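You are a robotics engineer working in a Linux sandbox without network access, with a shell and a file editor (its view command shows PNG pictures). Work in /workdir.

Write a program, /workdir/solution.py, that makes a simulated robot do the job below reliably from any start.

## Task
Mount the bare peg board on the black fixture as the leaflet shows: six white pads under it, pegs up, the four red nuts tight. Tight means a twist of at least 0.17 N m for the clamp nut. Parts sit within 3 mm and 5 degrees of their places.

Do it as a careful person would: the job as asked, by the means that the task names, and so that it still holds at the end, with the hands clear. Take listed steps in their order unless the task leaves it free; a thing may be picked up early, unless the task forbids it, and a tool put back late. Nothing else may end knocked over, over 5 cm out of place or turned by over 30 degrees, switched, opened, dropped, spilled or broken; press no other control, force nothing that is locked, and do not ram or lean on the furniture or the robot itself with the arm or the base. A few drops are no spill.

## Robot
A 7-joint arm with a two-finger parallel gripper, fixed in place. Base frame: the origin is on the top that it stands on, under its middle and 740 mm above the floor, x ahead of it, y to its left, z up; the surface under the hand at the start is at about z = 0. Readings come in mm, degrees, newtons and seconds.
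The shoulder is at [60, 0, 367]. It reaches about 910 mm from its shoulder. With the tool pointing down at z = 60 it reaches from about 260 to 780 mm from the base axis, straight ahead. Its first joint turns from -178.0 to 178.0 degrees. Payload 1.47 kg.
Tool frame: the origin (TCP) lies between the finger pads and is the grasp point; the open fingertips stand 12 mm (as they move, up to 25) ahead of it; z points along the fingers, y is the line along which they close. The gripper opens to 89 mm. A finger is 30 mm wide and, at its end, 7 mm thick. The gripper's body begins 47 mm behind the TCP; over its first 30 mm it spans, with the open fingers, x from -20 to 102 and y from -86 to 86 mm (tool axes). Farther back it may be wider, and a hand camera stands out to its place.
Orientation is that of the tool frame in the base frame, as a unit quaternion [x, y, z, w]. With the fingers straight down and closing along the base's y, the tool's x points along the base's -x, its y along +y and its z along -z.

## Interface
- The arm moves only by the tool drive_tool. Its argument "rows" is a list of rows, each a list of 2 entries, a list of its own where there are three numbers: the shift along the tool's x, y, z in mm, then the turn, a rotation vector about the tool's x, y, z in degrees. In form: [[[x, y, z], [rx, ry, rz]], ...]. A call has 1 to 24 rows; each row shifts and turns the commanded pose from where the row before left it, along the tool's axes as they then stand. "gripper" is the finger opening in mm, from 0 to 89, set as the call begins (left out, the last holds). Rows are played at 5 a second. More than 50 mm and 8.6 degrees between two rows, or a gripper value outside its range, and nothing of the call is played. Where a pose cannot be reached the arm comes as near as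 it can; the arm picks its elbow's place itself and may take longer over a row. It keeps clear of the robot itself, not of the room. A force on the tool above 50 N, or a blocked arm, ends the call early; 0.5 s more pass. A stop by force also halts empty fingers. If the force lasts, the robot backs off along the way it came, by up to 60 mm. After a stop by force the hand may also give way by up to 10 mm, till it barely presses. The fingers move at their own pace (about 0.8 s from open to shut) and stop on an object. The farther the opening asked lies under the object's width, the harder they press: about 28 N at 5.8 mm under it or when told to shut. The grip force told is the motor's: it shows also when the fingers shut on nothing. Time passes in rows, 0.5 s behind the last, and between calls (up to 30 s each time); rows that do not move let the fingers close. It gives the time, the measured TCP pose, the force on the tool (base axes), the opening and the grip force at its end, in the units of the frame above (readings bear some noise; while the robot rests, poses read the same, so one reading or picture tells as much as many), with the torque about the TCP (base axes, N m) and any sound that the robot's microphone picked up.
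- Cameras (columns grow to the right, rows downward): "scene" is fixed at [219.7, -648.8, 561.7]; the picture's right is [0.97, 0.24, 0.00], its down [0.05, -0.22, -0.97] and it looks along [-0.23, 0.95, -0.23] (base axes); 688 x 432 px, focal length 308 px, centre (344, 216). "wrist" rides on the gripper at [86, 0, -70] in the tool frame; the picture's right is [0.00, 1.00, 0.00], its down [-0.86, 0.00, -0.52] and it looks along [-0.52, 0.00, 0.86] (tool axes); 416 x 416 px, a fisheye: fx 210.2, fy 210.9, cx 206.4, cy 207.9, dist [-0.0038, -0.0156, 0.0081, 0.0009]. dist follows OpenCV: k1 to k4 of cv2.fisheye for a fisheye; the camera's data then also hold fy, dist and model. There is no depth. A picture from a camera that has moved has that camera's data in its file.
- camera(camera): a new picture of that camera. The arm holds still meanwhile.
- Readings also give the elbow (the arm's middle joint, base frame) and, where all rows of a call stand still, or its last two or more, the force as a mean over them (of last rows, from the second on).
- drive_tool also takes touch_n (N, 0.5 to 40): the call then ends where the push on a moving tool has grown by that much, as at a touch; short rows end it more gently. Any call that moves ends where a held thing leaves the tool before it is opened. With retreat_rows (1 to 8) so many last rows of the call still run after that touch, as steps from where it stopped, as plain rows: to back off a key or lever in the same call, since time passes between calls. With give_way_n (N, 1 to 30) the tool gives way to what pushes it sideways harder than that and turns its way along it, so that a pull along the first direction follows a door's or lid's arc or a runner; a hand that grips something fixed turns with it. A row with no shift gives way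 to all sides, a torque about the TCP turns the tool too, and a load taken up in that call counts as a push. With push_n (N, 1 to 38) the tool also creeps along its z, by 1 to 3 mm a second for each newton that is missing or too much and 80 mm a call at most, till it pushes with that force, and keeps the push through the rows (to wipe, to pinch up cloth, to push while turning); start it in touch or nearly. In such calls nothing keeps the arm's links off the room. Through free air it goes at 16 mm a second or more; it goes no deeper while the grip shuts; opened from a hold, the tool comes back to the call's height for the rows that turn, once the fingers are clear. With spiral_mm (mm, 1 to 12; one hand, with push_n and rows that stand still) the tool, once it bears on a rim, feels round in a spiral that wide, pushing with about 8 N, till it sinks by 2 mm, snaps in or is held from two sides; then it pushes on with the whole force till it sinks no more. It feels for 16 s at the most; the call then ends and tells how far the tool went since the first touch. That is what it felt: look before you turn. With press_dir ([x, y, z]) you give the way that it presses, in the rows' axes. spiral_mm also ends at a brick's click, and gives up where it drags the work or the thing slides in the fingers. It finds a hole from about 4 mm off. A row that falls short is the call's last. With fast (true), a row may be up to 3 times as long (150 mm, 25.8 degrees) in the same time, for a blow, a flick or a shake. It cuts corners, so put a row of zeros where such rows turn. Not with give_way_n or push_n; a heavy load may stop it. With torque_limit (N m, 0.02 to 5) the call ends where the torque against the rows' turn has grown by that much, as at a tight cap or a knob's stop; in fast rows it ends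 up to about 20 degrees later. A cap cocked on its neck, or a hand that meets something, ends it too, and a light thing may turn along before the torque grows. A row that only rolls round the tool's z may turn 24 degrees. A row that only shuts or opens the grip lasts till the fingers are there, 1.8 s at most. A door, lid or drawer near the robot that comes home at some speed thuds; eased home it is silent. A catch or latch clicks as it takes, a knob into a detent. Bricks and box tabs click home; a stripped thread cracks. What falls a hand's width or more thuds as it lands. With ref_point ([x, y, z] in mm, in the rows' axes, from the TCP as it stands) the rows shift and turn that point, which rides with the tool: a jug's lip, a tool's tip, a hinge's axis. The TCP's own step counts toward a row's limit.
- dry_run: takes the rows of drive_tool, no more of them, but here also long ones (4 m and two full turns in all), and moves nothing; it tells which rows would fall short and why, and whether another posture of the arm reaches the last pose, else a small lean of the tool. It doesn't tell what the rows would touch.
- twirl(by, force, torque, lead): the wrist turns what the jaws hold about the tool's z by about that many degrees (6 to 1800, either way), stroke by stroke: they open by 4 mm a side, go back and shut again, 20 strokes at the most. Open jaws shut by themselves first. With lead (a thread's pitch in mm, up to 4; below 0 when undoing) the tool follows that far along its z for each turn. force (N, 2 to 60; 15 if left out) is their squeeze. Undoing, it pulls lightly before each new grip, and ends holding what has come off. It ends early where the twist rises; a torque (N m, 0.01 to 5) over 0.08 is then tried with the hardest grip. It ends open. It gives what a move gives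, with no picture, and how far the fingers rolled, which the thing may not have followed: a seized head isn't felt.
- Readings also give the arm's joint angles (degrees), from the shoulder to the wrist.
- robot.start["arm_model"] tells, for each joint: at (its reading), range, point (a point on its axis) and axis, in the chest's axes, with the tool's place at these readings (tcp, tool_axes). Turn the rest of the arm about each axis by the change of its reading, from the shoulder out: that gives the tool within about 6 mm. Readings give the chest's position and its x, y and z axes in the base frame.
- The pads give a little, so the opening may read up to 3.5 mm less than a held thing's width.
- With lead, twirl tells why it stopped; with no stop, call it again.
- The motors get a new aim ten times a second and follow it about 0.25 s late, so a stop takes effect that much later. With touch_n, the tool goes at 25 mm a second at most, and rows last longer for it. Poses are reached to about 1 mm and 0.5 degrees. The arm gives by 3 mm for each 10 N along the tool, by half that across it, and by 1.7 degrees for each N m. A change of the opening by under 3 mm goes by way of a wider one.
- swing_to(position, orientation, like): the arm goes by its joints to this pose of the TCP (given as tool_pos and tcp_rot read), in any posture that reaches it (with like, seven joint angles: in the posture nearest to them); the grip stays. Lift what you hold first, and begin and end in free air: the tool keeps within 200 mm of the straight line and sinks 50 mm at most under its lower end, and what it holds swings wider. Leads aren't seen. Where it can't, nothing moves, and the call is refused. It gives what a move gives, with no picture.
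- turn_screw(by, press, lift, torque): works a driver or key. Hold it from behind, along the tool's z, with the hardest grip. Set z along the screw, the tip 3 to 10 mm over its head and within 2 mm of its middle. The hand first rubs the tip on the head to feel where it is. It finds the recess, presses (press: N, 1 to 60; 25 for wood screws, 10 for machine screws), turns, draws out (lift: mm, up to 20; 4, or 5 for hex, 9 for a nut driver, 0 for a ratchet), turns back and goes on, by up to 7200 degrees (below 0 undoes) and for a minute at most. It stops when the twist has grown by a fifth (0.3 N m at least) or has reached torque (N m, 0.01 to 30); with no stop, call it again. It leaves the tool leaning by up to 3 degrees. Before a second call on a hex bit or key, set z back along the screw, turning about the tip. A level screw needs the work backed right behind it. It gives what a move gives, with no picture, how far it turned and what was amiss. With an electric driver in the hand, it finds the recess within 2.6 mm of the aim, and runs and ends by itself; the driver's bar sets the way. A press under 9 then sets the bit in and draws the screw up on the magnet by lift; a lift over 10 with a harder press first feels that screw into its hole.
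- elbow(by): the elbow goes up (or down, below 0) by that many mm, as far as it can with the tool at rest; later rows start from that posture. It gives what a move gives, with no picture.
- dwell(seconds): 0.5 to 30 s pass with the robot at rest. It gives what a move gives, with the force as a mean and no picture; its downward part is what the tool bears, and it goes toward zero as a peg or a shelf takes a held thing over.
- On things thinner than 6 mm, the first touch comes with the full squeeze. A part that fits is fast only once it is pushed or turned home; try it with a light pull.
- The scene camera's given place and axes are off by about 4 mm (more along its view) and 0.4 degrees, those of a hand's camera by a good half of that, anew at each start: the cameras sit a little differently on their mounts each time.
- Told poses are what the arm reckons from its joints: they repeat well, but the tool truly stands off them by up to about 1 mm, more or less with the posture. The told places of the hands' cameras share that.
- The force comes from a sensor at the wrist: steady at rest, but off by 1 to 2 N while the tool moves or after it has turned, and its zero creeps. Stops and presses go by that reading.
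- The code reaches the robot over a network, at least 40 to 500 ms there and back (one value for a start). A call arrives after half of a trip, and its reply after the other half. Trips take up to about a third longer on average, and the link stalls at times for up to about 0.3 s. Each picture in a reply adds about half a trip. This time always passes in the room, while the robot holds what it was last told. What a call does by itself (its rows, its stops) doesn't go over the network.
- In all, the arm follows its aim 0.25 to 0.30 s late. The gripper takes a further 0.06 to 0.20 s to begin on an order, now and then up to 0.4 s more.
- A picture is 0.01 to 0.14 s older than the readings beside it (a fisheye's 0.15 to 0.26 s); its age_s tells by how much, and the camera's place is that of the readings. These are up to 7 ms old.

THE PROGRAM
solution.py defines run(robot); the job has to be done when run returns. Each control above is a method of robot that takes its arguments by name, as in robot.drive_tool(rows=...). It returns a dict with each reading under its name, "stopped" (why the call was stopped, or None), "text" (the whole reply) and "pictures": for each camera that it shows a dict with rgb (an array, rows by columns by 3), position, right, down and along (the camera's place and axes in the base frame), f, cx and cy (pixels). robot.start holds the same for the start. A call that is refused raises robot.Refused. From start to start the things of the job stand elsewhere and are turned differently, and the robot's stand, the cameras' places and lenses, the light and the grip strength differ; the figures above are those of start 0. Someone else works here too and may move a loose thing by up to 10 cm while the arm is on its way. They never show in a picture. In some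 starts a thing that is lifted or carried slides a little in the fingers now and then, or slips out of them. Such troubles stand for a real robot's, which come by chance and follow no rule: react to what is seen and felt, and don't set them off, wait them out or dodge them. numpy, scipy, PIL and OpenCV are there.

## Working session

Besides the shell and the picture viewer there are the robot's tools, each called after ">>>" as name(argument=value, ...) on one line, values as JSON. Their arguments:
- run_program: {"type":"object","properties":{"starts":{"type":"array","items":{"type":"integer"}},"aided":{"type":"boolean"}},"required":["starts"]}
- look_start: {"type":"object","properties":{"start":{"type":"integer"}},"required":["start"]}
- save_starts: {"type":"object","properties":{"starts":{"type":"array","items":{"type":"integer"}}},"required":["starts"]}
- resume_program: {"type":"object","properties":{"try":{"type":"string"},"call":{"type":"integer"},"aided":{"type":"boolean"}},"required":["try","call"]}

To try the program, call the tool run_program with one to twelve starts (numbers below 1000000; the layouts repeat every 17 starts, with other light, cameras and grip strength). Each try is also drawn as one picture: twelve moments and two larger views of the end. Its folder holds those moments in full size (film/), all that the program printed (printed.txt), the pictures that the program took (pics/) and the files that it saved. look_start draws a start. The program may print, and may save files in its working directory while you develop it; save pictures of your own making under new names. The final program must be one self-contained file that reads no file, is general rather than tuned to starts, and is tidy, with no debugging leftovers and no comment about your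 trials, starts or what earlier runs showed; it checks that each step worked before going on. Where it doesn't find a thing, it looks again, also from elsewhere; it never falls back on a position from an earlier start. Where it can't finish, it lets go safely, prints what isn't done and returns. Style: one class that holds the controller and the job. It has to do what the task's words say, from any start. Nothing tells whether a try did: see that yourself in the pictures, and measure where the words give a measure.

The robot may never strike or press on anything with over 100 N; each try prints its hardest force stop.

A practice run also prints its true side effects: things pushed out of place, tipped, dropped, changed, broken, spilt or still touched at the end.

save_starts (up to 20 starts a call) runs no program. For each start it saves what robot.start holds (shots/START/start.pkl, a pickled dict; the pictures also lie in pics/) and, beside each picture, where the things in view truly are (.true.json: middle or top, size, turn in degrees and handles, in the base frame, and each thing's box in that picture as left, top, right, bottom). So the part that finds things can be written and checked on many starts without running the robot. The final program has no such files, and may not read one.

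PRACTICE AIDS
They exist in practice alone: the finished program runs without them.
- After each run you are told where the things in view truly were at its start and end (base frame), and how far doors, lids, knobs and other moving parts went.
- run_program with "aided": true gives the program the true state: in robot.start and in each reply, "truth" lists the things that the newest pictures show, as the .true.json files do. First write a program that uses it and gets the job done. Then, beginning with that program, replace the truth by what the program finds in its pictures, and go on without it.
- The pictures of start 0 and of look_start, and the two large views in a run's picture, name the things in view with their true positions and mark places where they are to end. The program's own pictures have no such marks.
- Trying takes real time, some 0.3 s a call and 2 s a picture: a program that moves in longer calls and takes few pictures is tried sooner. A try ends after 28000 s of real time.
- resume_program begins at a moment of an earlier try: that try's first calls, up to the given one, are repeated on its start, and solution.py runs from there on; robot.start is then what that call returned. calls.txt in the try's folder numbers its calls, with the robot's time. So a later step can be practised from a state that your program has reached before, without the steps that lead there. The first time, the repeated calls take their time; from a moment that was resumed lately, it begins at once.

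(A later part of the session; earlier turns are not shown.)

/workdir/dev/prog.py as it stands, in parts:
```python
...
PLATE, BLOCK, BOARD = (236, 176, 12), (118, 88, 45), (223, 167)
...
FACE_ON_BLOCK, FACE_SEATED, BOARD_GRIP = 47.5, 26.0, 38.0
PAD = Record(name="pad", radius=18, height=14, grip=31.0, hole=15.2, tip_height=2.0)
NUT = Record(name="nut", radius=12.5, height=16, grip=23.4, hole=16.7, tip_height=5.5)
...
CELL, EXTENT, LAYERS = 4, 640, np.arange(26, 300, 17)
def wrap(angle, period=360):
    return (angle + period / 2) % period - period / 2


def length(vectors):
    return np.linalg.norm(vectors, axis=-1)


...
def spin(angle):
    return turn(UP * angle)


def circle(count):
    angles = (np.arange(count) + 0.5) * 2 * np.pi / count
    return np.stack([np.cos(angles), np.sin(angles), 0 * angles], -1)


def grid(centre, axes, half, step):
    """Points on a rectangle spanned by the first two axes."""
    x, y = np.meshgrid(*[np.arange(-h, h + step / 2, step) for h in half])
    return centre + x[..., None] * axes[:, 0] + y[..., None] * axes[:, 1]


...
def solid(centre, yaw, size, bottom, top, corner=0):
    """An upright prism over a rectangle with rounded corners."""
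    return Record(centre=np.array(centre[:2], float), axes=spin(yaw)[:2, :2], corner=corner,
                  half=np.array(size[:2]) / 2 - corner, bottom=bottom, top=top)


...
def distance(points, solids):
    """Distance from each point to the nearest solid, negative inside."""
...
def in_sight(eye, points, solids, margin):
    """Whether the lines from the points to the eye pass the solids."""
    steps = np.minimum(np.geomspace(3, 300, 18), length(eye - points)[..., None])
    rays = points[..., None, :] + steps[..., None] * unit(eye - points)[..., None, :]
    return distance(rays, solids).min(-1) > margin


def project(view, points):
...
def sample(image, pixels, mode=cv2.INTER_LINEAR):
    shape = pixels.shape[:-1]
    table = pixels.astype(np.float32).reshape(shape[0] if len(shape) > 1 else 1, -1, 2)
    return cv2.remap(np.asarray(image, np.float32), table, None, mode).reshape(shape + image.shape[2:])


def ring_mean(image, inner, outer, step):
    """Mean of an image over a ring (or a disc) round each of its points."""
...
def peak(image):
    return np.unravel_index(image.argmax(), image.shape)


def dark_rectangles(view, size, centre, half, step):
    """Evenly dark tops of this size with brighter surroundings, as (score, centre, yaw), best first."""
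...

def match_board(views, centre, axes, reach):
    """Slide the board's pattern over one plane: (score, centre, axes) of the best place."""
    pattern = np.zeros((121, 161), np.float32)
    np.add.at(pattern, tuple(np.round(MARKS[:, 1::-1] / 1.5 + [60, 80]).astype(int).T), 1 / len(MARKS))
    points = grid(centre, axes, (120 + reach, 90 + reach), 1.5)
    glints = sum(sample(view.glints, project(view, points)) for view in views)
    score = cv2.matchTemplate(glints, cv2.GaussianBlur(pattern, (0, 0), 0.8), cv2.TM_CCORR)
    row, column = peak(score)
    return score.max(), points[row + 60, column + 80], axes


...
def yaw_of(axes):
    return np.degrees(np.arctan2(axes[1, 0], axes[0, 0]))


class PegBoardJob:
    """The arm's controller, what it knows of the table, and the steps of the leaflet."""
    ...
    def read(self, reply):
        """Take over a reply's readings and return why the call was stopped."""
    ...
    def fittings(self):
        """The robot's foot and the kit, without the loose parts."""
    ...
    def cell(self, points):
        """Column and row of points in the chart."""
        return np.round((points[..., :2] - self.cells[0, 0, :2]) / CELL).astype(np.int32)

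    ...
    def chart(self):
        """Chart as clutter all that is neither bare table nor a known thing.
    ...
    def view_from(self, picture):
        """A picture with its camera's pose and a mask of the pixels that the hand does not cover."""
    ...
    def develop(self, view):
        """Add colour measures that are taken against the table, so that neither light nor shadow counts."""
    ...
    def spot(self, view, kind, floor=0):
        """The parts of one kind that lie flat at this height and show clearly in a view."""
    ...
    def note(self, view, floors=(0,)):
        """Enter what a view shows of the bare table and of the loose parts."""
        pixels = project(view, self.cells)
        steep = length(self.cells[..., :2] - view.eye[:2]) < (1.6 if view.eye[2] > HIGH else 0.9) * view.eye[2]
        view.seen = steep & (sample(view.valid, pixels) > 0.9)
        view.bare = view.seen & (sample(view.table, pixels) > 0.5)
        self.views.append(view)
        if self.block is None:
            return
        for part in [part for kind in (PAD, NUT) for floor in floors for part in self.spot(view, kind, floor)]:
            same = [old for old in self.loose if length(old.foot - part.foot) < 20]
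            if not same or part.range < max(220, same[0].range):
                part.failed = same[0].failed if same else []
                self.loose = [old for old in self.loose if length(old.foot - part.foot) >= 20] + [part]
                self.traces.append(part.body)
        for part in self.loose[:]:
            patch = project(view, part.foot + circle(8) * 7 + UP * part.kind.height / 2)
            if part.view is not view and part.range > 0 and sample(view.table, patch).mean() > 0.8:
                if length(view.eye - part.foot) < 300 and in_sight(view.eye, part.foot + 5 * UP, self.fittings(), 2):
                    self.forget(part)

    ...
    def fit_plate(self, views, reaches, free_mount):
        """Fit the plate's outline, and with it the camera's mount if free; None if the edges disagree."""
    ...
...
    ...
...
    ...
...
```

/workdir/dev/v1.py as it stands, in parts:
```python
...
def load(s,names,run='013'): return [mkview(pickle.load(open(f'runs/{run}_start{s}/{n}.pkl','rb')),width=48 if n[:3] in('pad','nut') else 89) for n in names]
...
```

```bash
            if self.travel(stance, WIDE):
                views.append(self.snap())
        self.calibrate(views, views)
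        self.find_board(views)
        self.calibrate(views, views)
        close = []
        for twist, place, span in ((-120, (40, -50), 225), (-60, (-70, 30), 185), (0, (70, 30), 200),
                                   (0, (-50, -55), 175), (60, (70, -50), 185), (120, (-60, 0), 225)):
            if self.stand_before(self.at(place, 0), (span, span + 35), twist):
                close.append(self.snap())
        if len(close) < 4:
            raise RuntimeError("too few views of the fixture")
        self.calibrate(close, views + close)

    def find_plate(self):
        """Find the plate, look at it from above and return that view."""
        views = [self.view_from(picture) for picture in self.robot.start["pictures"].values()]
        for heading in (0, 60, -60, 120, -120, None):
            found = [entry for view in views for entry in dark_rectangles(view, PLATE, (250, 0), 750, 6)]
            for score, centre, _ in sorted(found, key=lambda entry: -entry[0])[:2]:
                if score > 0.45 and self.swing_over(centre):
                    self.grip(WIDE)
                    above = self.snap()
                    _, centre, yaw = dark_rectangles(above, PLATE, centre, 260, 4)[0]
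                    self.plate = Record(centre=centre, yaw=yaw)
                    self.plate = self.fit_plate([above], (10, 4), False)
                    if self.plate:
                        return [above]
            if heading is not None and self.swing_over(SHOULDER + spin(heading) @ [400, 0, 0]):
                views = [self.snap("scene"), self.snap()]
        raise RuntimeError("the fixture is not to be seen")

    def calibrate(self, views, all_views):
        """Settle the plate's place and the camera's mount together, and read all views anew with them."""
        plate = self.fit_plate(views, (14, 8, 4, 4), True)
        if plate is None:
            raise RuntimeError("the views of the fixture disagree")
        self.plate, self.mount, self.views, self.loose, self.traces = plate, plate.mount, [], [], []
        for view in all_views:
            self.aim(view, self.mount)
            self.note(view)
        self.chart()

    def find_board(self, views):
        """Find the dark block that has the board's pattern over it."""
        matches = [match_board(views, np.r_[centre[:2], FACE_ON_BLOCK], spin(yaw + change), 36)
                   for view in views for _, centre, yaw in dark_rectangles(view, BLOCK, self.plate.centre, 520, 5)
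                   if length(centre - self.plate.centre) > 170 for change in range(-9, 10, 3)]
        score, centre, axes = max(matches, key=lambda match: match[0], default=(0, None, None))
        if score < 0.1:
            raise RuntimeError("the board is not to be seen")
        self.board = Record(centre=centre, axes=axes)
        self.block = solid(centre, yaw_of(axes), np.add(BLOCK, 2), 0, BLOCK[2])

    # Loose parts

    def grasps(self, part):
        """The best few ways to grip a part, as (cost, stance, opening)."""
        kind = part.kind
        skews = (0, -10, 10, -20, 20) if kind is PAD else (0, 15, 30, 45)
        options = np.array(list(product(range(30, 390, 60), skews, (0, 12, -12, 22, -22, 32, -32, 42, 52))), float)
        stances = np.zeros((len(options), 6))
        stances[:, 3], stances[:, 4] = part.yaw + options[:, 0] + options[:, 1], options[:, 2]
        axes, tip, lean = axes_of(stances), fingertip(kind.grip), np.radians(options[:, 2])
        contact = np.stack([-15 * np.clip(options[:, 2] / 35, -1, 1), 0 * lean, tip + 0 * lean], -1)
        stances[:, :2] = part.foot[:2] - np.einsum("nij,nj->ni", axes, contact)[:, :2]
        stances[:, 2] = (part.foot[2] + np.where(lean, 2, kind.tip_height)
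                         + tip * np.cos(lean) + 15 * np.abs(np.sin(lean)))
        hovers = backed(stances, 45)
        change = np.abs(wrap(stances[:, 3] - self.stance[3]))
        away = length(hovers[:, :3] - self.position) + change / 2 + np.abs(stances[:, 4] - self.stance[4])
        cost = (np.maximum(strain(stances), strain(hovers)) / 20 + away / 100 - 15 * (away < 12)
                + 40 * (lean != 0) + np.abs(options[:, 2]) / 2 + np.abs(options[:, 1]) * (kind is PAD))
        for failed in part.failed:
            cost += 45 * (length(wrap(stances[:, 3:] - failed[3:])) < 25)
        cost[~in_sight(hovers[:, :3] + axes @ CAMERA, part.foot + kind.hole * UP, self.fittings(), 4)] = np.inf
        usable = np.flatnonzero(np.isfinite(cost))
        found = []
        for spare in (14, 8) if len(usable) else ():
            gap = np.min([self.clearance(backed(stances[usable], back), kind.grip + spare, part)
                          for back in (0, 15, 30, 45)], 0)
            found += [(cost[k] - 2 * min(free, 7) - spare, stances[k], kind.grip + spare)
                      for k, free in zip(usable, gap) if free > 0]
        return sorted(found, key=lambda grasp: grasp[0])[:3]

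    def search(self, kind, focus):
        """Look over the table, nearest to focus first, until a part of this kind can be gripped."""
        unseen = length(self.cells - self.plate.centre) < 500
        floors = {0, self.floor_at(self.plate.centre), BLOCK[2]}
        for _ in range(24):
            room = unseen & (self.clutter[1] > 0) & (distance(self.cells + 70 * UP, self.fittings()) > 0)
            gain = cv2.blur(np.float32(room), (35, 35)) * room * np.exp(-length(self.cells - focus) / 200)
            if room.sum() < 200:
                break
            target = self.cells[peak(gain)]
            unseen &= length(self.cells - target) > 50
            if self.stand_before(target + self.floor_at(target) * UP, (230, 280, 190)):
                view = self.look(floors)
                near = cv2.erode(np.uint8(view.seen), np.ones((11, 11))) & (length(self.cells - view.eye) < 330)
                unseen &= (near == 0) | self.shadows(view.eye, [self.block])
                if any(self.grasps(part) for part in self.loose if part.kind is kind):
                    return
        raise RuntimeError(f"no {kind.name} is to be found within reach")

    def pick(self, kind):
        """Grip a loose part after a last look at it from just above; tell whether it is held."""
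        plans = [(*grasp, part) for part in self.loose if part.kind is kind for grasp in self.grasps(part)]
        if not plans:
            self.search(kind, self.position * [1, 1, 0])
            return False
        _, stance, opening, part = min(plans, key=lambda plan: plan[0])
        part.failed.append(stance)
        if not self.travel(backed(stance, 45), opening, onward=stance):
            return False
        view = self.look({0, part.foot[2]})
        seen = [other for other in self.loose if other.view is view and length(other.foot - part.foot) < 20]
        if not seen or seen[0].kind is not kind:
            if len(part.failed) > 1:
                self.forget(part)
            return False
        part = seen[0]
        part.failed.pop()
        for _, stance, opening in self.grasps(part)[:1]:
            hover = backed(stance, 45)
            if length(hover[:3] - self.position) < 15 and length(wrap(stance[3:] - self.stance[3:])) < 25:
                part.failed.append(stance)
                self.follow([hover], 10, gripper=opening)
                self.settle(hover)
                return self.close_on(part, stance, opening)
        return False

    def close_on(self, part, stance, opening):
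        """Go down round a part and shut the fingers; tell whether they hold it by its flanks."""
        kind = part.kind
        if self.follow([stance], 3, touch_n=5):
            self.grip(0)
            if abs(self.width - kind.grip) < 1.5:
                foot = (part.foot - self.position) @ self.axes * [1, 0, 1]
                balls = foot + (circle(8) * (kind.radius - 6) + 7 * UP) @ self.axes
                self.held = Record(kind=kind, grip=kind.grip, foot=foot, upright=abs(stance[4]) < 1,
                                   balls=np.c_[balls, np.full(len(balls), 7.5)])
                self.forget(part)
                return True
        self.release(opening)
        return False

    def held_offset(self):
        """How far the held part's bore is from where it was gripped, in the tool frame; None if it does not show."""
        expected = self.position + self.axes @ (self.held.foot - self.held.kind.hole * UP)
        centre, contrast = dark_hole(self.snap(), expected, self.axes, 7)
        return (centre - expected) @ self.axes if contrast > 0.25 and self.held else None

    def set_aside(self):
        """Put the held part down on a free spot where it is easy to grip; tell whether that worked."""
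        kind, spots = self.held.kind, self.cells[::5, ::5].reshape(-1, 3)
        room = np.minimum(self.charted(self.clutter[0], spots), distance(spots + 10 * UP, self.solids()))
        reach = length(spots[:, :2] - SHOULDER[:2])
        good = (room > 40) & (reach > 300) & (reach < 640)
        spots, room = spots[good], room[good]
        for spot in spots[np.argsort(length(spots - self.position) - 6 * np.minimum(room, 75))[:40:2]]:
            for twist in (wrap(self.stance[3] - azimuth(self.stance)), 0, 60, -60):
                stance = np.r_[spot, azimuth(spot) + twist, self.stance[4:]]
                stance[:3] -= axes_of(stance) @ self.held.foot
                above = shifted(stance, 18 * UP)
                if self.clearance(np.array([stance, above]), kind.grip + 14).min() > 6 and strain(stance) < 140:
                    if self.travel(above, onward=stance):
                        self.lower(stance[2] - 4, 3)
                        self.release(kind.grip + 14)
                        self.look()
                        return True
                    if not self.held:
                        return False
        return False

    def fetch(self, kind):
        """End with a part of this kind held upright."""
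        for _ in range(16):
            if self.held and self.held.upright:
                return
            if self.held and not self.set_aside() and self.held:
                raise RuntimeError(f"there is no room to regrip a {kind.name}")
            self.pick(kind)
        raise RuntimeError(f"no {kind.name} could be gripped")

    def stance_on(self, point, headings, width, twist):
        """The upright stance at a point whose heading, of these, leaves most room and is nearest to twist."""
        stances = np.array([[*point, heading, 0, 0] for heading in headings])
        held, self.held = self.held, None
        room = np.minimum(self.clearance(stances, width), 1)
        self.held = held
        cost = np.abs(wrap(stances[:, 3] - azimuth(point) - twist)) + strain(stances) / 100 - 50 * room
        return stances[cost.argmin()]

    def thread_on(self, kind, place, seat, headings, twist):
        """Fetch a part and slide it over a pin or stud until its foot is at the height seat."""
        top = PIN_TOP if place in PINS else STUD_TOP
        for _ in range(6):
            self.fetch(kind)
            drop = self.held.foot[2]
            stance = self.stance_on(self.at(place, seat + drop), headings, kind.grip + 12, twist)
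            above = shifted(stance, (top - seat + 10) * UP)
            offset = self.held_offset() if self.travel(above, onward=stance) else None
            if offset is not None and length(offset) < 2.5:
                self.settle(shifted(above, -6 * UP - axes_of(above) @ (self.held.foot + offset) * [1, 1, 0]))
                self.lower(stance[2] - 3, 6)
                if self.held and self.position[2] > top + drop - 1.3:
                    self.read(self.robot.drive_tool(rows=[STILL] * 3, push_n=8, spiral_mm=4))
                if self.held and stance[2] + 1 < self.position[2] < top + drop - 1.3:
                    self.lower(stance[2] - 3, 12)
                if self.held and abs(self.position[2] - stance[2]) < 2:
                    return
                self.follow([np.r_[self.position[:2], above[2], self.stance[3:]]], 6)
            if self.held:
                self.held.upright = False
            else:
                self.release(kind.grip + 14)
                self.search(kind, self.position * [1, 1, 0]) if not self.loose else None
        raise RuntimeError(f"a {kind.name} does not go on")

    # The steps of the leaflet

    def overview(self, span=200):
        if not self.stand_before(self.plate.centre, (span, span + 40), 0):
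            raise RuntimeError("there is no way to look at the fixture")
        return self.look({0, self.floor_at(self.plate.centre)})

    def pad_error(self, view, place):
        """How far the pad at a place is turned from the leaflet's position; None if there is no pad."""
        centre = self.at(place, PLATE[2] + 10)
        top, around = (np.median(sample(view.grey, project(view, centre + circle(24) * r))) for r in (13.5, 23))
        return wrap(hexagon(view, centre)[0] - self.plate.yaw, 60) if top > 1.6 * around else None

    def mount_pads(self):
        headings = self.plate.yaw + np.arange(30, 390, 60)
        for places in (PINS, STUDS):
            for _ in range(4):
                for place in places:
                    if place not in self.pads:
                        self.thread_on(PAD, place, PLATE[2], headings, 0)
                        self.pads.append(place)
                        self.release(PAD.grip + 12)
                view = self.overview()
                errors = {place: self.pad_error(view, place) for place in self.pads}
                self.pads = [place for place, error in errors.items() if error is not None]
                askew = [place for place in self.pads if abs(errors[place]) > 3]
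                if len(self.pads) == len(errors) and not askew:
                    break
                for place in askew:
                    self.square_pad(place, headings)
            else:
                raise RuntimeError("the pads do not sit as the leaflet shows")

    def square_pad(self, place, headings):
        """Turn a mounted pad into line by shutting the fingers on its flats."""
        point = self.at(place, PLATE[2] + PAD.tip_height + fingertip(PAD.grip))
        stance = self.stance_on(point, headings, PAD.grip + 12, 0)
        if self.travel(backed(stance, 40), PAD.grip + 12, onward=stance):
            self.settle(backed(stance, 40))
            if self.follow([stance], 3, touch_n=5):
                self.grip(0)
            self.release(PAD.grip + 12)

    def locate_board(self, view, reach):
        """Measure the board's pose near where it is thought to be; tell whether it shows there."""
        centre, axes = self.board.centre, self.board.axes
        for lifts, tilts, turns in (((0,), (0,), range(-6, 7, 2)), ((0, -20, -40), (0, -8, 8), range(-30, 31, 4))):
            matches = [match_board([view], centre + lift * UP, axes @ turn((roll, pitch, 0)) @ spin(angle), reach)
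                       for lift, roll, pitch, angle in product(lifts, tilts, tilts, turns)]
            matches.sort(key=lambda match: -match[0])
            board = max((fit_board(view, *match[1:]) for match in matches[:len(matches) // 40 + 1]),
                        key=lambda fit: fit.score)
            if board.score > 0.42:
                self.board = board
                return True
        return False

    def view_board(self):
        """Look at the board until it is found."""
        for span, twist in ((190, 0), (240, 60), (240, -60)):
            if self.stand_before(self.board.centre, (span, span + 40), twist):
                view = self.snap()
                if self.locate_board(view, 120):
                    return view
        raise RuntimeError("the board is not to be seen")

    def board_seat(self, view):
        """The board's pose on the pads, judged by the plate's outline in the same view where that shows."""
        plate = self.fit_plate([view], (4, 3), False)
        if plate is None or length(plate.centre - self.plate.centre) > 3 or abs(plate.yaw - self.plate.yaw) > 1.2:
            plate = self.plate
        yaw = yaw_of(self.board.axes)
        return Record(centre=np.r_[plate.centre[:2], FACE_SEATED], axes=spin(yaw + wrap(plate.yaw - yaw, 180)))

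    def board_sits(self, view):
        seat = self.board_seat(view)
        corners = grid(0, np.eye(3), (84, 56), 56).reshape(-1, 3)
        errors = self.board.centre - seat.centre + corners @ (self.board.axes - seat.axes).T
        return length(errors[:, :2]).max() < 3 and np.abs(errors[:, 2]).max() < 2.5

    @staticmethod
    def board_grasp(board, side):
        """The stance that dips a corner of each leaning finger into two holes of an outer row."""
        frame = board.axes @ spin(side)
        axes = frame @ axes_of(np.array([0, 0, 0, 0, 25.0, 0]))
        corner = board.centre + frame @ [-5.7 - (56 if side % 180 else 84), 0, -2.5]
        return stance_of(corner - axes @ [-15, 0, fingertip(BOARD_GRIP)], axes)

    def grip_board(self, seat):
        """Take the board by the side from which the arm can best carry it; tell whether it is held."""
        def effort(side):
            ends = [shifted(self.board_grasp(board, side), 12 * UP) for board in (self.board, seat)]
            way = between(*ends, 20)
            return strain(way).max() + 40 * (side % 180 > 0) + 1000 * (self.clearance(way, 44).min() < 1)

        for side in sorted(range(0, 360, 90), key=effort)[:2]:
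            stance = self.board_grasp(self.board, side)
            onward = between(shifted(stance, 12 * UP), self.board_grasp(seat, side), 60)
            if effort(side) < 1000 and self.travel(shifted(stance, 30 * UP), 44, onward=onward):
                break
        else:
            raise RuntimeError("the board is out of reach")
        before = self.board.centre
        if not self.locate_board(self.snap(), 12) or length(self.board.centre - before) > 8:
            return False
        stance, normal = self.board_grasp(self.board, side), self.board.axes[:, 2]
        self.follow([shifted(stance, 5 * normal)], 10)
        self.settle(shifted(stance, 5 * normal))
        self.follow([shifted(stance, -9 * normal)], 0.62, touch_n=1)
        if (stance[:3] - self.position) @ normal > 1.5:
            self.grip(0)
            if abs(self.width - BOARD_GRIP) < 2.5:
                points = grid(self.board.centre - 2 * UP, self.board.axes, (108, 81), 27).reshape(-1, 3)
                balls = np.c_[(points - self.position) @ self.axes, np.full(len(points), 3)]
                self.held = Record(kind=None, grip=self.width, balls=balls)
                return True
        self.drop_board()
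        return False

    def drop_board(self):
        self.held = None
        self.grip(44)
        self.follow([shifted(self.stance, 30 * UP)], 5)

    def carry_board(self, goal, pace, **options):
        """Move the held board to a pose, keeping track of where it is; tell whether it arrived."""
        offset, relative = (self.board.centre - self.position) @ self.axes, self.axes.T @ self.board.axes
        axes = goal.axes @ relative.T
        stance = stance_of(goal.centre - axes @ offset, axes)
        arrived = self.follow([stance], pace, **options)
        if arrived and not options:
            self.settle(stance)
        self.board = Record(centre=self.position + self.axes @ offset, axes=self.axes @ relative)
        return arrived and self.held is not None

    def set_board(self, seat):
        """Lift the held board, carry it over the studs, line it up by sight and lower it on to the pads."""
        def over(board, height):
            return Record(centre=np.r_[board.centre[:2], height], axes=spin(yaw_of(board.axes)))

        near = length(self.board.centre[:2] - seat.centre[:2]) < 6
        height = self.board.centre[2] + 6 if near else FACE_ON_BLOCK + 14
        if not (self.carry_board(over(self.board, height), 2) and self.carry_board(over(seat, height), 12)):
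            return
        for height in (min(height, STUD_TOP + 10), FACE_SEATED + 9):
            view = self.snap()
            if not (self.held and self.locate_board(view, 9)):
                return
            seat = self.board_seat(view)
            if not (self.carry_board(over(seat, self.board.centre[2]), 3)
                    and self.carry_board(over(seat, height), 1.5, touch_n=3)):
                return
        self.carry_board(over(seat, FACE_SEATED - 4), 0.7, touch_n=3)

    def mount_board(self):
        self.view_board()
        self.block = solid(self.board.centre, yaw_of(self.board.axes), np.add(BLOCK, 2), 0, BLOCK[2])
        self.traces.append(self.fittings()[-1])
        for _ in range(6):
            yaw = yaw_of(self.board.axes)
            seat = Record(centre=self.at((0, 0), FACE_SEATED), axes=spin(yaw + wrap(self.plate.yaw - yaw, 180)))
            if self.grip_board(seat):
                self.set_board(seat)
                if self.held:
                    self.lower(self.position[2] - 60, 2, 1)
                self.drop_board()
            if self.board_sits(self.view_board()):
                return
        raise RuntimeError("the board does not seat on the pads")

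    def tighten(self):
        """Run the held nut down its stud until the twist stops it; tell whether it is tight and down."""
        start = self.position[2]
        self.held = None
        for _ in range(4):
            stopped = self.read(self.robot.twirl(by=1200, force=15, torque=NUT_TORQUE, lead=THREAD_PITCH))
            if stopped:
                return "rose to the torque" in stopped and start - self.position[2] > 4
        return False

    def mount_nuts(self):
        for place in STUDS:
            self.thread_on(NUT, place, THREAD_START, np.arange(0, 360, 10), 40)
            self.nuts.append(place)
            tight = self.tighten()
            self.release(NUT.grip + 14)
            if not tight:
                raise RuntimeError("a nut does not come tight")

    def check_result(self):
        view = self.view_board()
        if not self.board_sits(view):
            raise RuntimeError("the board has left its seat")
        for place in STUDS:
            top = self.at(place, FACE_SEATED + NUT.height) + circle(16) * 8
            if np.median(sample(view.red, project(view, top))) < 0.45:
                raise RuntimeError("a nut is missing")


def run(robot):
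    PegBoardJob(robot).run()
EOF
wc prog.py; python -c "import prog"; python -m pyflakes prog.py 2>&1 | head
```

```text
 1133  6884 58177 prog.py
python3.13: No module named pyflakes
```

```bash
cd /workdir && cat > dev/o1.py <<'EOF'
import sys,pickle,glob,os,time; sys.path.insert(0,'dev')
import numpy as np, cv2
from prog import *
np.set_printoptions(precision=2,suppress=True,linewidth=200)
def L(s,n): return pickle.load(open(f'runs/013_start{s}/{n}.pkl','rb'))
def setup(s):
    st=L(s,'start'); j=PegBoardJob(Record(start=st))
    b=[t for t in st['truth'] if 'bare' in t['name']][0]; f=np.array(b['centre'])-spin(b['yaw'])@[275,0,0]
    def V(n):
        j.width=48 if n[:3] in('pad','nut') else 89; o=L(s,n); v=j.view_from(o['pictures']['wrist']); v.truth=o['truth']; v.name=n
        if j.tint is not None: j.develop(v)
        return v
    hi=V('high'); t=time.time()
    sc,c,yaw=dark_rectangles(hi,PLATE,f+[20,-15,0],260,4)[0]
    j.plate=Record(centre=c,yaw=yaw); j.plate=j.fit_plate([hi],(10,4),False)
    j.cells=grid(j.plate.centre*[1,1,0],np.eye(3),(EXTENT,EXTENT),CELL); j.develop(hi); j.chart()
    j.calibrate([hi],[hi]); t1=time.time()
    j.find_board([hi]); t2=time.time()
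    cal=[V(f'cal{i}') for i in range(6)]+[V(f'ring{i}') for i in range(3)]
    j.calibrate(cal,[hi]+cal); t3=time.time()
    print(s,'rect',round(sc,2),'plate',(j.plate.centre-f)[:2],round(wrap(j.plate.yaw-b['yaw'],180),2),'board',j.board.centre-b['centre'],round(wrap(yaw_of(j.board.axes)-b['yaw'],180),1),'t',round(t1-t,1),round(t2-t1,1),round(t3-t2,1),len(j.loose))
    return j,V,f,hi
if __name__=='__main__':
    tiles=[]
    for s in [0,2,4,5,6,7,8,9,13,14]:
        j,V,f,hi=setup(s); off=(j.plate.centre-f)[:2]
        T=[t for t in hi.truth if t['name'] in('spacer pad','clamp nut')]
        img=np.uint8(np.clip(255-(j.clutter<0).sum(0)*12-60*(j.clutter[0]<0),0,255)); img=cv2.cvtColor(img,cv2.COLOR_GRAY2BGR)
        img[distance(j.cells+[0,0,10],j.fittings())<0]=(255,150,0); img[distance(j.cells+[0,0,70],j.fittings())<0]=(150,150,0)
        for p in j.loose: cv2.circle(img,tuple(map(int,j.cell(p.foot))),4,(0,0,255) if p.kind is NUT else (0,180,0),-1)
        for t in T: cv2.circle(img,tuple(map(int,j.cell(np.array(t['centre'])))),7,(255,0,255),1)
        tiles.append(img[::-1])
        for n in [os.path.basename(x)[:-4] for x in sorted(glob.glob(f'runs/013_start{s}/*.pkl'))]:
            if n in('start','scene'): continue
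            v=V(n)
            for kind in(PAD,NUT):
                TT=[t for t in v.truth if t['name'].endswith(kind.name)]; used=set()
                for d in j.spot(v,kind):
                    e=[length(d.foot[:2]-off-t['centre'][:2]) for t in TT]; k=int(np.argmin(e)) if e else -1
                    if k<0 or e[k]>6: print('   FALSE',n,kind.name,d.foot,round(d.range),e[k] if e else None)
                    else: used.add(k)
                for k,t in enumerate(TT):
                    c=np.array(t['centre'],float); rng=length(v.eye-c); ang=np.degrees(np.arccos((v.eye[2]-7)/rng))
                    if k not in used and ang<48 and rng<340 and sample(v.valid,project(v,c+circle(4)*20)).min()>0.9 and in_sight(v.eye,c+[0,0,8],j.fittings(),2): print('   miss',n,kind.name,c,round(rng),round(ang))
    cv2.imwrite('dev/a.png',cv2.resize(np.vstack([np.hstack(tiles[:5]),np.hstack(tiles[5:])]),None,fx=1.2,fy=1.2))
EOF
python dev/o1.py
```

```text
Traceback (most recent call last):
  File "/workdir/dev/o1.py", line 26, in <module>
    j,V,f,hi=setup(s); off=(j.plate.centre-f)[:2]
             ~~~~~^^^
  File "/workdir/dev/o1.py", line 18, in setup
    j.find_board([hi]); t2=time.time()
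    ~~~~~~~~~~~~^^^^^^
  File "/workdir/dev/prog.py", line 764, in find_board
    raise RuntimeError("the board is not to be seen")
RuntimeError: the board is not to be seen
```

```bash
cd /workdir && sed -n 1,30p dev/prog.py | cat -A | head -5; grep -c '' dev/prog.py; cat > dev/o2.py <<'EOF'
from o1 import *
for s in [0,2,4,5,6,7,8,9,13,14]:
    st=L(s,'start'); j=PegBoardJob(Record(start=st))
    b=[t for t in st['truth'] if 'bare' in t['name']][0]; f=np.array(b['centre'])-spin(b['yaw'])@[275,0,0]
    j.width=89; hi=j.view_from(L(s,'high')['pictures']['wrist'])
    sc,c,yaw=dark_rectangles(hi,PLATE,f+[20,-15,0],260,4)[0]
    j.plate=Record(centre=c,yaw=yaw); j.plate=j.fit_plate([hi],(10,4),False); j.develop(hi)
    print(s,j.plate.centre-f,j.plate.yaw,j.tint)
    for sc,c,yaw in dark_rectangles(hi,BLOCK,j.plate.centre,520,5):
        m=max((match_board([hi],np.r_[c[:2],FACE_ON_BLOCK],spin(yaw+ch),36) for ch in range(-9,10,3)),key=lambda m:m[0])
        print('   ',round(sc,2),c-b['centre'],wrap(yaw-b['yaw'],180),round(length(c-j.plate.centre)),'|',round(m[0],3),m[1]-b['centre'],round(yaw_of(m[2])))
EOF
python dev/o2.py
```

```text
"""Mount the peg board on its fixture: two middle pads, four corner pads, the board, four tight nuts.$
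$
Lengths are in mm and angles in degrees. A stance is (x, y, z, heading, lean, roll) of the TCP: the heading$
is the side on which the hand camera stands, and a positive lean points the fingers toward that side.$
"""$
1133
0 [ -1.05  -0.71 -35.  ] 0.31465439654463073 [np.float32(-0.18372054), np.float32(0.08501069)]
    0.96 [-390.8   385.07   -2.  ] -10.0 404 | -0.025 [-418.4   351.05    0.5 ] 179
    0.3 [-47.15 218.05  -2.  ] -25.0 318 | 0.016 [-24.45 178.13   0.5 ] 158
    0.27 [ 173.95 -200.71   -2.  ] -90.0 494 | 0.011 [ 210.29 -195.11    0.5 ] 87
    0.23 [-223.05   40.71   -2.  ] -10.0 75 | 0.034 [-250.57   11.19    0.5 ] 179
2 [  0.74   0.34 -35.  ] -0.26458615158572885 [np.float32(-0.28715092), np.float32(0.192233)]
    0.76 [-452.84  415.71   -2.  ] -15.0 453 | -0.04 [-473.73  446.57    0.5 ] 174
    0.51 [-88.1  235.01  -2.  ] -5.0 301 | 0.048 [-54.38 204.29   0.5 ] -176
    0.28 [199.29 -93.86  -2.  ] 10.0 484 | 0.006 [ 239.48 -108.86    0.5 ] 16
    0.27 [-289.26  355.34   -2.  ] 0.0 357 | -0.006 [-251.51  387.91    0.5 ] -3
4 [  2.45   3.54 -35.  ] 90.20404370945172 [np.float32(-0.11621354), np.float32(-0.00030819466)]
    0.86 [436.89 508.95  -2.  ] -15.0 493 | -0.037 [400.56 512.47   0.5 ] 75
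    0.42 [234.75 122.7   -2.  ] -5.0 282 | 0.049 [208.22  93.61   0.5 ] 88
    0.27 [367.45 333.54  -2.  ] 0.0 371 | -0.026 [362.57 369.34   0.5 ] 93
    0.25 [ 44.23 317.33  -2.  ] 5.0 66 | 0.044 [ 51.07 290.83   0.5 ] 95
5 [  0.94   3.25 -35.  ] 0.1359833490260646 [np.float32(-0.17481977), np.float32(0.06534608)]
    0.51 [-173.29  229.18   -2.  ] -10.0 250 | 0.04 [-143.82  198.67    0.5 ] 179
    0.5 [-578.11  427.51   -2.  ] -45.0 523 | -0.038 [-570.72  440.3     0.5 ] 126
    0.28 [-394.21  367.93   -2.  ] 10.0 385 | -0.042 [-389.3   401.78    0.5 ] 7
    0.28 [-674.38  319.58   -2.  ] 50.0 511 | -0.027 [-663.08  277.26    0.5 ] 53
6 [ -0.36   0.75 -35.  ] 134.7900309181679 [np.float32(-0.1737422), np.float32(0.08734264)]
    0.76 [-61.71 664.65  -2.  ] -15.0 489 | -0.03 [-89.4  636.35   0.5 ] 111
    0.44 [ 73.21 256.93  -2.  ] -5.0 277 | 0.035 [ 72.88 215.55   0.5 ] 136
    0.26 [ 16.21 501.14  -2.  ] 5.0 373 | -0.027 [ 40.8  512.38   0.5 ] 134
    0.21 [-202.49  243.85   -2.  ] 30.0 59 | 0.027 [-244.57  225.98    0.5 ] 162
7 [ -1.25   3.92 -35.  ] 0.14085368690155323 [np.float32(-0.22401477), np.float32(0.08641221)]
    0.74 [-492.52  413.86   -2.  ] -15.0 465 | -0.04 [-522.75  444.82    0.5 ] 168
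    0.46 [-110.45  235.35   -2.  ] -5.0 287 | 0.064 [-75.41 204.46   0.5 ] -179
    0.27 [-327.12  355.82   -2.  ] 5.0 357 | -0.022 [-311.52  390.06    0.5 ] -1
    0.24 [-318.54   42.16   -2.  ] 10.0 66 | 0.032 [-361.85   57.38    0.5 ] 19
8 [  1.33   3.42 -35.  ] 0.07751792946037807 [np.float32(-0.19693401), np.float32(0.07313225)]
    0.59 [-492.18  424.31   -2.  ] -15.0 475 | -0.047 [-512.44  461.13    0.5 ] 174
    0.49 [-112.41  240.26   -2.  ] -5.0 288 | 0.051 [-146.28  203.67    0.5 ] -179
    0.3 [-323.67  363.42   -2.  ] 0.0 365 | -0.038 [-309.96  395.74    0.5 ] -3
    0.26 [190.03 -92.52  -2.  ] -80.0 475 | 0.016 [ 226.66 -127.89    0.5 ] 91
9 [ -1.42   2.85 -35.  ] 0.15338904952772736 [np.float32(-0.26004544), np.float32(0.13763493)]
    0.65 [-494.93  423.75   -2.  ] -15.0 475 | -0.037 [-507.99  463.33    0.5 ] 168
    0.47 [-115.17  239.7    -2.  ] -5.0 288 | 0.046 [-80.04 204.31   0.5 ] -179
    0.3 [-326.42  357.85   -2.  ] 0.0 360 | -0.019 [-314.13  391.75    0.5 ] -3
    0.26 [185.16 -39.11  -2.  ] 15.0 465 | -0.006 [189.61 -74.9    0.5 ] 24
13 [ -0.86  -2.52 -35.  ] 45.11976347860027 [np.float32(-0.19750407), np.float32(0.061908122)]
    0.41 [248.93 -43.99  -2.  ] -10.0 245 | 0.088 [202.34 -38.94   0.5 ] 44
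    0.25 [193.61 130.9   -2.  ] -10.0 69 | 0.047 [196.14  93.73   0.5 ] 44
    0.24 [-136.4   111.94   -2.  ] 45.0 341 | 0.118 [-172.4   147.94    0.5 ] 90
    0.22 [261.23 199.08  -2.  ] 15.0 76 | 0.029 [227.69 193.42   0.5 ] 51
14 [ -1.56   1.12 -35.  ] 134.71981549638005 [np.float32(-0.213972), np.float32(0.06857758)]
    0.52 [-68.27 614.63  -2.  ] -10.0 439 | -0.035 [-106.56  608.94    0.5 ] 134
    0.47 [ 72.28 230.84  -2.  ] -10.0 273 | 0.018 [ 71.39 179.94   0.5 ] 134
    0.31 [ 19.66 467.81  -2.  ] 0.0 349 | -0.017 [ 41.93 468.87   0.5 ] 135
    0.29 [  22.75 -236.01   -2.  ] 5.0 485 | 0.004 [  29.41 -280.26    0.5 ] 149
```

```bash
cd /workdir && cat > dev/o2.py <<'EOF'
from o1 import *
tiles=[]
for s in [0,2,4,5,6,7,8,9,13,14]:
    st=L(s,'start'); j=PegBoardJob(Record(start=st))
    b=[t for t in st['truth'] if 'bare' in t['name']][0]; f=np.array(b['centre'])-spin(b['yaw'])@[275,0,0]
    j.width=89; hi=j.view_from(L(s,'high')['pictures']['wrist'])
    sc,c,yaw=dark_rectangles(hi,PLATE,f+[20,-15,0],260,4)[0]
    j.plate=Record(centre=c,yaw=yaw); j.plate=j.fit_plate([hi],(10,4),False); j.develop(hi)
    P=grid(np.r_[j.plate.centre[:2],35],np.eye(3),(520,520),4); px=project(hi,P)
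    valid=sample(hi.valid,px); dark=sample((hi.pale>0.12)*(hi.grey<0.75*hi.level)*hi.valid,px); tab=sample(((hi.pale>-0.055)&(hi.pale<0.075)&(abs(hi.red)<0.07))*hi.valid,px)
    inner=ring_mean(dark,0,45,4)/np.maximum(ring_mean(valid,0,45,4),0.5); ring=ring_mean(tab,100,125,4)/np.maximum(ring_mean(valid,100,125,4),0.4)
    sc=inner*ring; tiles.append(np.uint8(np.dstack([dark,tab,sc])*255)); print(s)
    for k in range(4):
        c=P[peak(sc)]; v=sc.max(); sc[length(P-c)<100]=0; t=time.time()
        ms=[match_board([hi],np.r_[c[:2],FACE_ON_BLOCK],spin(y),33) for y in range(0,180,3)]; m=max(ms,key=lambda m:m[0])
        print('   ',round(v,2),c-b['centre'],round(length(c-j.plate.centre)),'|',round(m[0],3),m[1]-b['centre'],round(wrap(yaw_of(m[2])-b['yaw'],180)),round(time.time()-t,1))
cv2.imwrite('dev/a.png',np.vstack([np.hstack(tiles[:5]),np.hstack(tiles[5:])]))
EOF
python dev/o2.py
```

```text
0
    0.97 [ 11.95  -0.71 -12.  ] 289 | 0.286 [-0.05  0.79  0.5 ] 0 0.2
    0.72 [-324.05   11.29  -12.  ] 55 | 0.055 [-326.07  -31.3     0.5 ] 48 0.2
    0.71 [-716.05 -140.71  -12.  ] 462 | 0.042 [-711.44 -169.47    0.5 ] -69 0.2
    0.71 [-224.05    7.29  -12.  ] 57 | 0.034 [-259.7    21.38    0.5 ] 9 0.2
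2
    0.95 [-22.26  -3.66 -12.  ] 253 | 0.213 [ 0.24 -0.66  0.5 ] 0 0.2
    0.94 [-654.26 -191.66  -12.  ] 426 | 0.054 [-687.84 -201.92    0.5 ] 87 0.2
    0.71 [-242.26    4.34  -12.  ] 40 | 0.048 [-265.8   -19.56    0.5 ] -18 0.2
    0.65 [-342.26    8.34  -12.  ] 72 | 0.064 [-343.04  -27.31    0.5 ] 21 0.2
4
    0.97 [  2.45  26.54 -12.  ] 253 | 0.336 [2.45 4.04 0.5 ] 0 0.2
    0.79 [-217.55  666.54  -12.  ] 447 | 0.035 [-250.1   659.53    0.5 ] 48 0.2
    0.72 [ -1.55 226.54 -12.  ] 57 | 0.059 [ 13.45 195.04   0.5 ] -90 0.2
    0.72 [ -5.55 330.54 -12.  ] 57 | 0.039 [ 22.59 310.36   0.5 ] -18 0.2
5
    0.96 [ 17.94   3.25 -12.  ] 293 | 0.18 [-0.06  1.75  0.5 ] 0 0.2
    0.89 [-650.06 -184.75  -12.  ] 421 | 0.061 [-683.26 -199.36    0.5 ] 84 0.2
    0.7 [-210.06   19.25  -12.  ] 70 | 0.023 [-244.74  -11.98    0.5 ] 87 0.2
    0.67 [-330.06  -12.75  -12.  ] 63 | 0.104 [-367.11  -35.74    0.5 ] 81 0.2
6
    0.96 [  5.19  -8.8  -12.  ] 287 | 0.342 [-2.24  0.75  0.5 ] 0 0.2
    0.92 [-642.81  267.2   -12.  ] 454 | 0.028 [-668.31  298.7     0.5 ] -45 0.2
    0.73 [-158.81  151.2   -12.  ] 61 | 0.023 [-185.33  158.63    0.5 ] -90 0.2
    0.7 [-218.81  239.2   -12.  ] 55 | 0.047 [-261.95  250.54    0.5 ] -12 0.2
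7
    0.97 [  3.75   3.92 -12.  ] 281 | 0.264 [-5.25  3.92  0.5 ] 0 0.2
    0.72 [-332.25   15.92  -12.  ] 62 | 0.055 [-375.63   19.25    0.5 ] 42 0.2
    0.7 [-212.25  -12.08  -12.  ] 70 | 0.017 [-251.74  -15.05    0.5 ] 57 0.2
    0.3 [-112.25  231.92  -12.  ] 282 | 0.058 [-85.22 203.29   0.5 ] 3 0.2
8
    0.97 [-17.67   3.42 -12.  ] 257 | 0.195 [0.33 1.92 0.5 ] 0 0.2
    0.91 [-649.67 -184.58  -12.  ] 421 | 0.053 [-681.53 -161.88    0.5 ] 87 0.2
    0.72 [-329.67   15.42  -12.  ] 62 | 0.031 [-309.26   37.4     0.5 ] 84 0.2
    0.66 [-209.67   19.42  -12.  ] 70 | 0.06 [-230.62   22.74    0.5 ] -54 0.2
9
    0.96 [ -8.42   2.85 -12.  ] 269 | 0.268 [-3.92  2.85  0.5 ] 0 0.2
    0.94 [-652.42 -189.15  -12.  ] 423 | 0.065 [-645.65 -213.78    0.5 ] -78 0.2
    0.74 [-224.42   10.85  -12.  ] 57 | 0.044 [-215.32  -27.46    0.5 ] 63 0.2
    0.73 [-332.42   10.85  -12.  ] 61 | 0.057 [-315.7   -32.72    0.5 ] 66 0.2
13
    0.74 [225.6  223.94 -12.  ] 51 | 0.041 [203.1  256.94   0.5 ] -45 0.2
    0.68 [165.6  135.94 -12.  ] 67 | 0.059 [196.36 132.76   0.5 ] -90 0.2
    0.54 [-190.4   299.94  -12.  ] 400 | 0.112 [-173.9   271.44    0.5 ] 45 0.2
    0.52 [245.6  -52.06 -12.  ] 251 | 0.042 [205.02 -47.78   0.5 ] -15 0.2
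14
    0.96 [  3.99  -8.42 -12.  ] 287 | 0.286 [-5.56  3.24  0.5 ] 0 0.2
    0.72 [-156.01  167.58  -12.  ] 54 | 0.044 [-174.88  155.32    0.5 ] 78 0.2
    0.67 [-220.01  247.58  -12.  ] 62 | 0.037 [-202.42  214.06    0.5 ] -51 0.2
    0.67 [-660.01  199.58  -12.  ] 465 | 0.033 [-637.51  229.58    0.5 ] 45 0.2
```

View /workdir/dev/a.png

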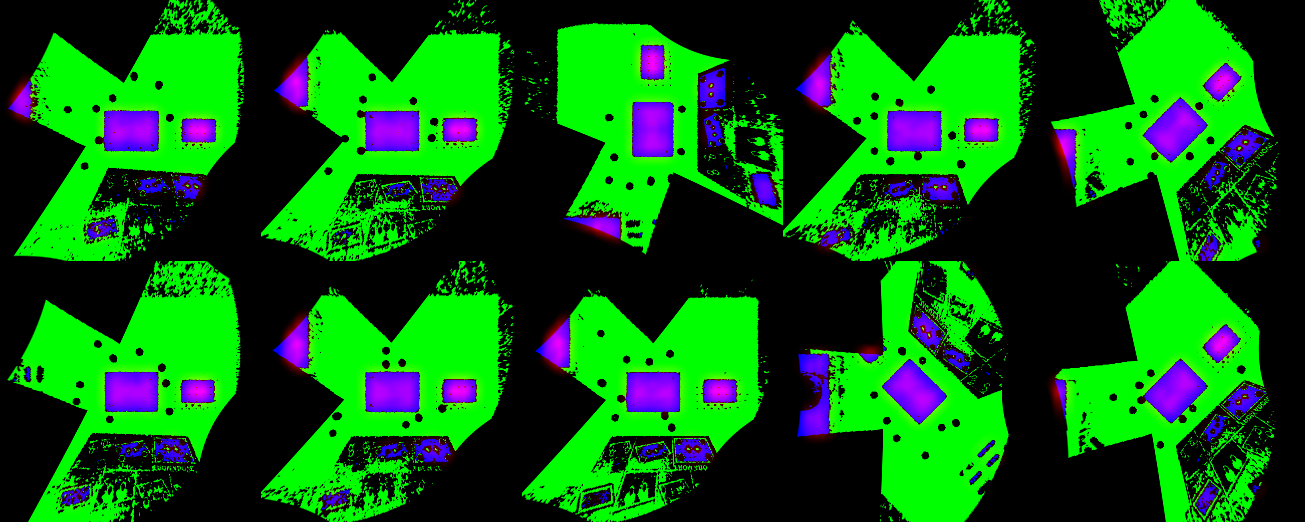

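```bash
cd /workdir && python - <<'EOF'
import re
s=open('dev/prog.py').read()
a=s.index('    def find_board(self, views):'); b=s.index('    # Loose parts')
s=s[:a]+'''    def find_board(self, views):
        """Find the dark block, with table all round it, that has the board's pattern over it."""
        points = grid(np.r_[self.plate.centre[:2], 0.8 * BLOCK[2]], np.eye(3), (520, 520), 4)
        matches = []
        for view in views:
            pixels = project(view, points)
            dark = (view.pale > 0.12) & (view.grey < 0.75 * view.level)
            valid, dark, table = (sample(mask * view.valid, pixels) for mask in (1, dark, view.table))
            score = (ring_mean(dark, 0, 45, 4) * ring_mean(table, 100, 125, 4)
                     / np.maximum(ring_mean(valid, 100, 125, 4), 0.4) * (length(points - self.plate.centre) > 170))
            for _ in range(3):
                centre = np.r_[points[peak(score)][:2], FACE_ON_BLOCK]
                score[length(points - centre) < 100] = 0
                matches += [match_board(view, centre, spin(yaw), 33) for yaw in range(0, 180, 3)]
        score, centre, axes = max(matches, key=lambda match: match[0])
        if score < 0.12:
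            raise RuntimeError("the board is not to be seen")
        self.board = Record(centre=centre, axes=axes)
        self.place_block()

    def place_block(self):
        """The block is under the middle of the board as that lies at first."""
        self.block = solid(self.board.centre, yaw_of(self.board.axes), np.add(BLOCK, 2), 0, BLOCK[2])

'''+s[b:]
s=s.replace('def match_board(views, centre','def match_board(view, centre').replace("    glints = sum(sample(view.glints, project(view, points)) for view in views)\n","    glints = sample(view.glints, project(view, points))\n").replace('match_board([view], ','match_board(view, ')
s=s.replace('''        self.calibrate(close, views + close)
''','''        self.calibrate(close, views + close)
        self.view_board()
        self.place_block()
''')
s=s.replace('''        self.view_board()
        self.block = solid(self.board.centre, yaw_of(self.board.axes), np.add(BLOCK, 2), 0, BLOCK[2])
        self.traces''','''        self.view_board()
        self.traces''')
s=s.replace('''        view.bare = view.seen & (sample(view.table, pixels) > 0.5)
''','''        view.bare = view.seen & (cv2.morphologyEx(sample(view.table, pixels), cv2.MORPH_OPEN, np.ones((3, 3))) > 0.5)
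''')
open('dev/prog.py','w').write(s)
t=open('dev/o1.py').read()
t=t.replace("j.find_board([hi]); t2","j.find_board([hi] if s!=13 else [V('cal2'),V('cal4')]); t2")
open('dev/o1.py','w').write(t)
EOF
python dev/o1.py
```

```text
0 rect 0.83 plate [-1.16 -0.73] 0.08 board [-1.88  1.39  0.5 ] 0.0 t 0.3 0.7 3.8 13
   FALSE ring0 pad [ 13.49 355.23   0.  ] 374 146.77757867550693
   FALSE ring0 pad [ 17.99 392.98   0.  ] 382 158.0146913655081
   FALSE ring0 pad [377.49 414.48   0.  ] 328 118.3616023063335
2 rect 0.85 plate [ 0.49 -0.2 ] -0.15 board [-0.48  0.86  0.5 ] 0.0 t 0.3 0.7 7.2 12
   FALSE brd1 pad [657.93 503.88   0.  ] 284 375.66423918353803
   FALSE cal2 pad [200.57 318.51   0.  ] 332 9.497835385907086
   FALSE cal4 pad [648.07 492.1    0.  ] 403 360.86481390397967
   FALSE nut1 pad [-33.09 406.84   0.  ] 177 179.5638702226567
   FALSE nut1 nut [272.16 363.59   0.  ] 210 10.361500139066525
   FALSE ring0 pad [-37.88 445.98   0.  ] 388 176.90729589251632
4 rect 0.88 plate [0.41 1.13] 0.11 board [2.73 0.94 0.5 ] 0.0 t 0.3 0.7 12.6 13
   FALSE brd0 pad [ 448.32 -629.09    0.  ] 324 158.83001043866764
   FALSE cal1 pad [ 368.02 -489.64    0.  ] 238 6.974404228575705
   FALSE ring0 pad [180.79 -18.76   0.  ] 342 154.93596316166315
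   FALSE ring0 pad [356.04  34.74   0.  ] 378 153.78145428285475
   FALSE ring0 pad [398.04  42.49   0.  ] 395 165.03101445367378Traceback (most recent call last):
  File "/workdir/dev/o1.py", line 26, in <module>
    j,V,f,hi=setup(s); off=(j.plate.centre-f)[:2]
             ~~~~~^^^
  File "/workdir/dev/o1.py", line 18, in setup
    j.find_board([hi] if s!=13 else [V('cal2'),V('cal4')]); t2=time.time()
    ~~~~~~~~~~~~^^^^^^^^^^^^^^^^^^^^^^^^^^^^^^^^^^^^^^^^^^
  File "/workdir/dev/prog.py", line 775, in find_board
    raise RuntimeError("the board is not to be seen")
RuntimeError: the board is not to be seen
```

View /workdir/dev/a.png

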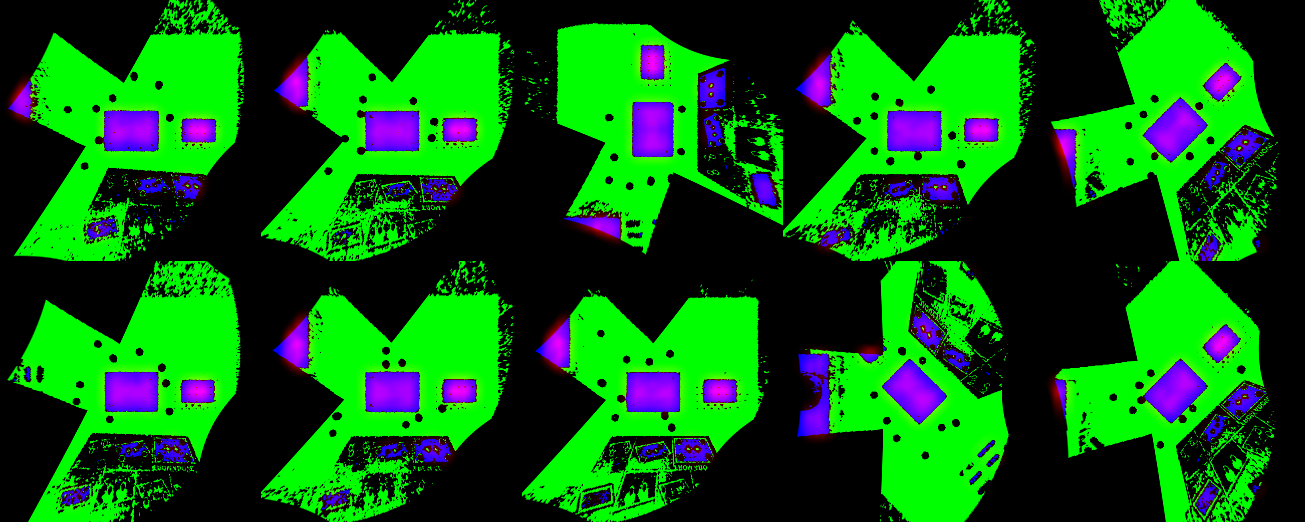

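```bash
cd /workdir && cat > dev/o3.py <<'EOF'
from o1 import *
tiles=[]
for s,n in [(0,'ring0'),(4,'ring0'),(2,'cal4'),(2,'nut1'),(5,'high'),(4,'brd0'),(13,'ring0'),(8,'cal2')]:
    st=L(s,'start'); j=PegBoardJob(Record(start=st))
    b=[t for t in st['truth'] if 'bare' in t['name']][0]; f=np.array(b['centre'])-spin(b['yaw'])@[275,0,0]
    j.width=89; hi=j.view_from(L(s,'high')['pictures']['wrist'])
    j.plate=Record(centre=f,yaw=b['yaw']); j.develop(hi)
    j.width=48 if n[:3] in('pad','nut') else 89
    v=j.view_from(L(s,n)['pictures']['wrist']); j.develop(v)
    a=np.uint8(v.rgb[...,::-1]); m=cv2.applyColorMap(np.uint8(np.clip((v.pale+0.05)/0.2*255,0,255)),cv2.COLORMAP_JET); m[v.valid==0]=0
    tiles.append(np.hstack([a,m]))
cv2.imwrite('dev/a.png',np.vstack([np.hstack(tiles[i:i+2]) for i in range(0,8,2)]))
EOF
python dev/o3.py
```

```text
(no output)
```

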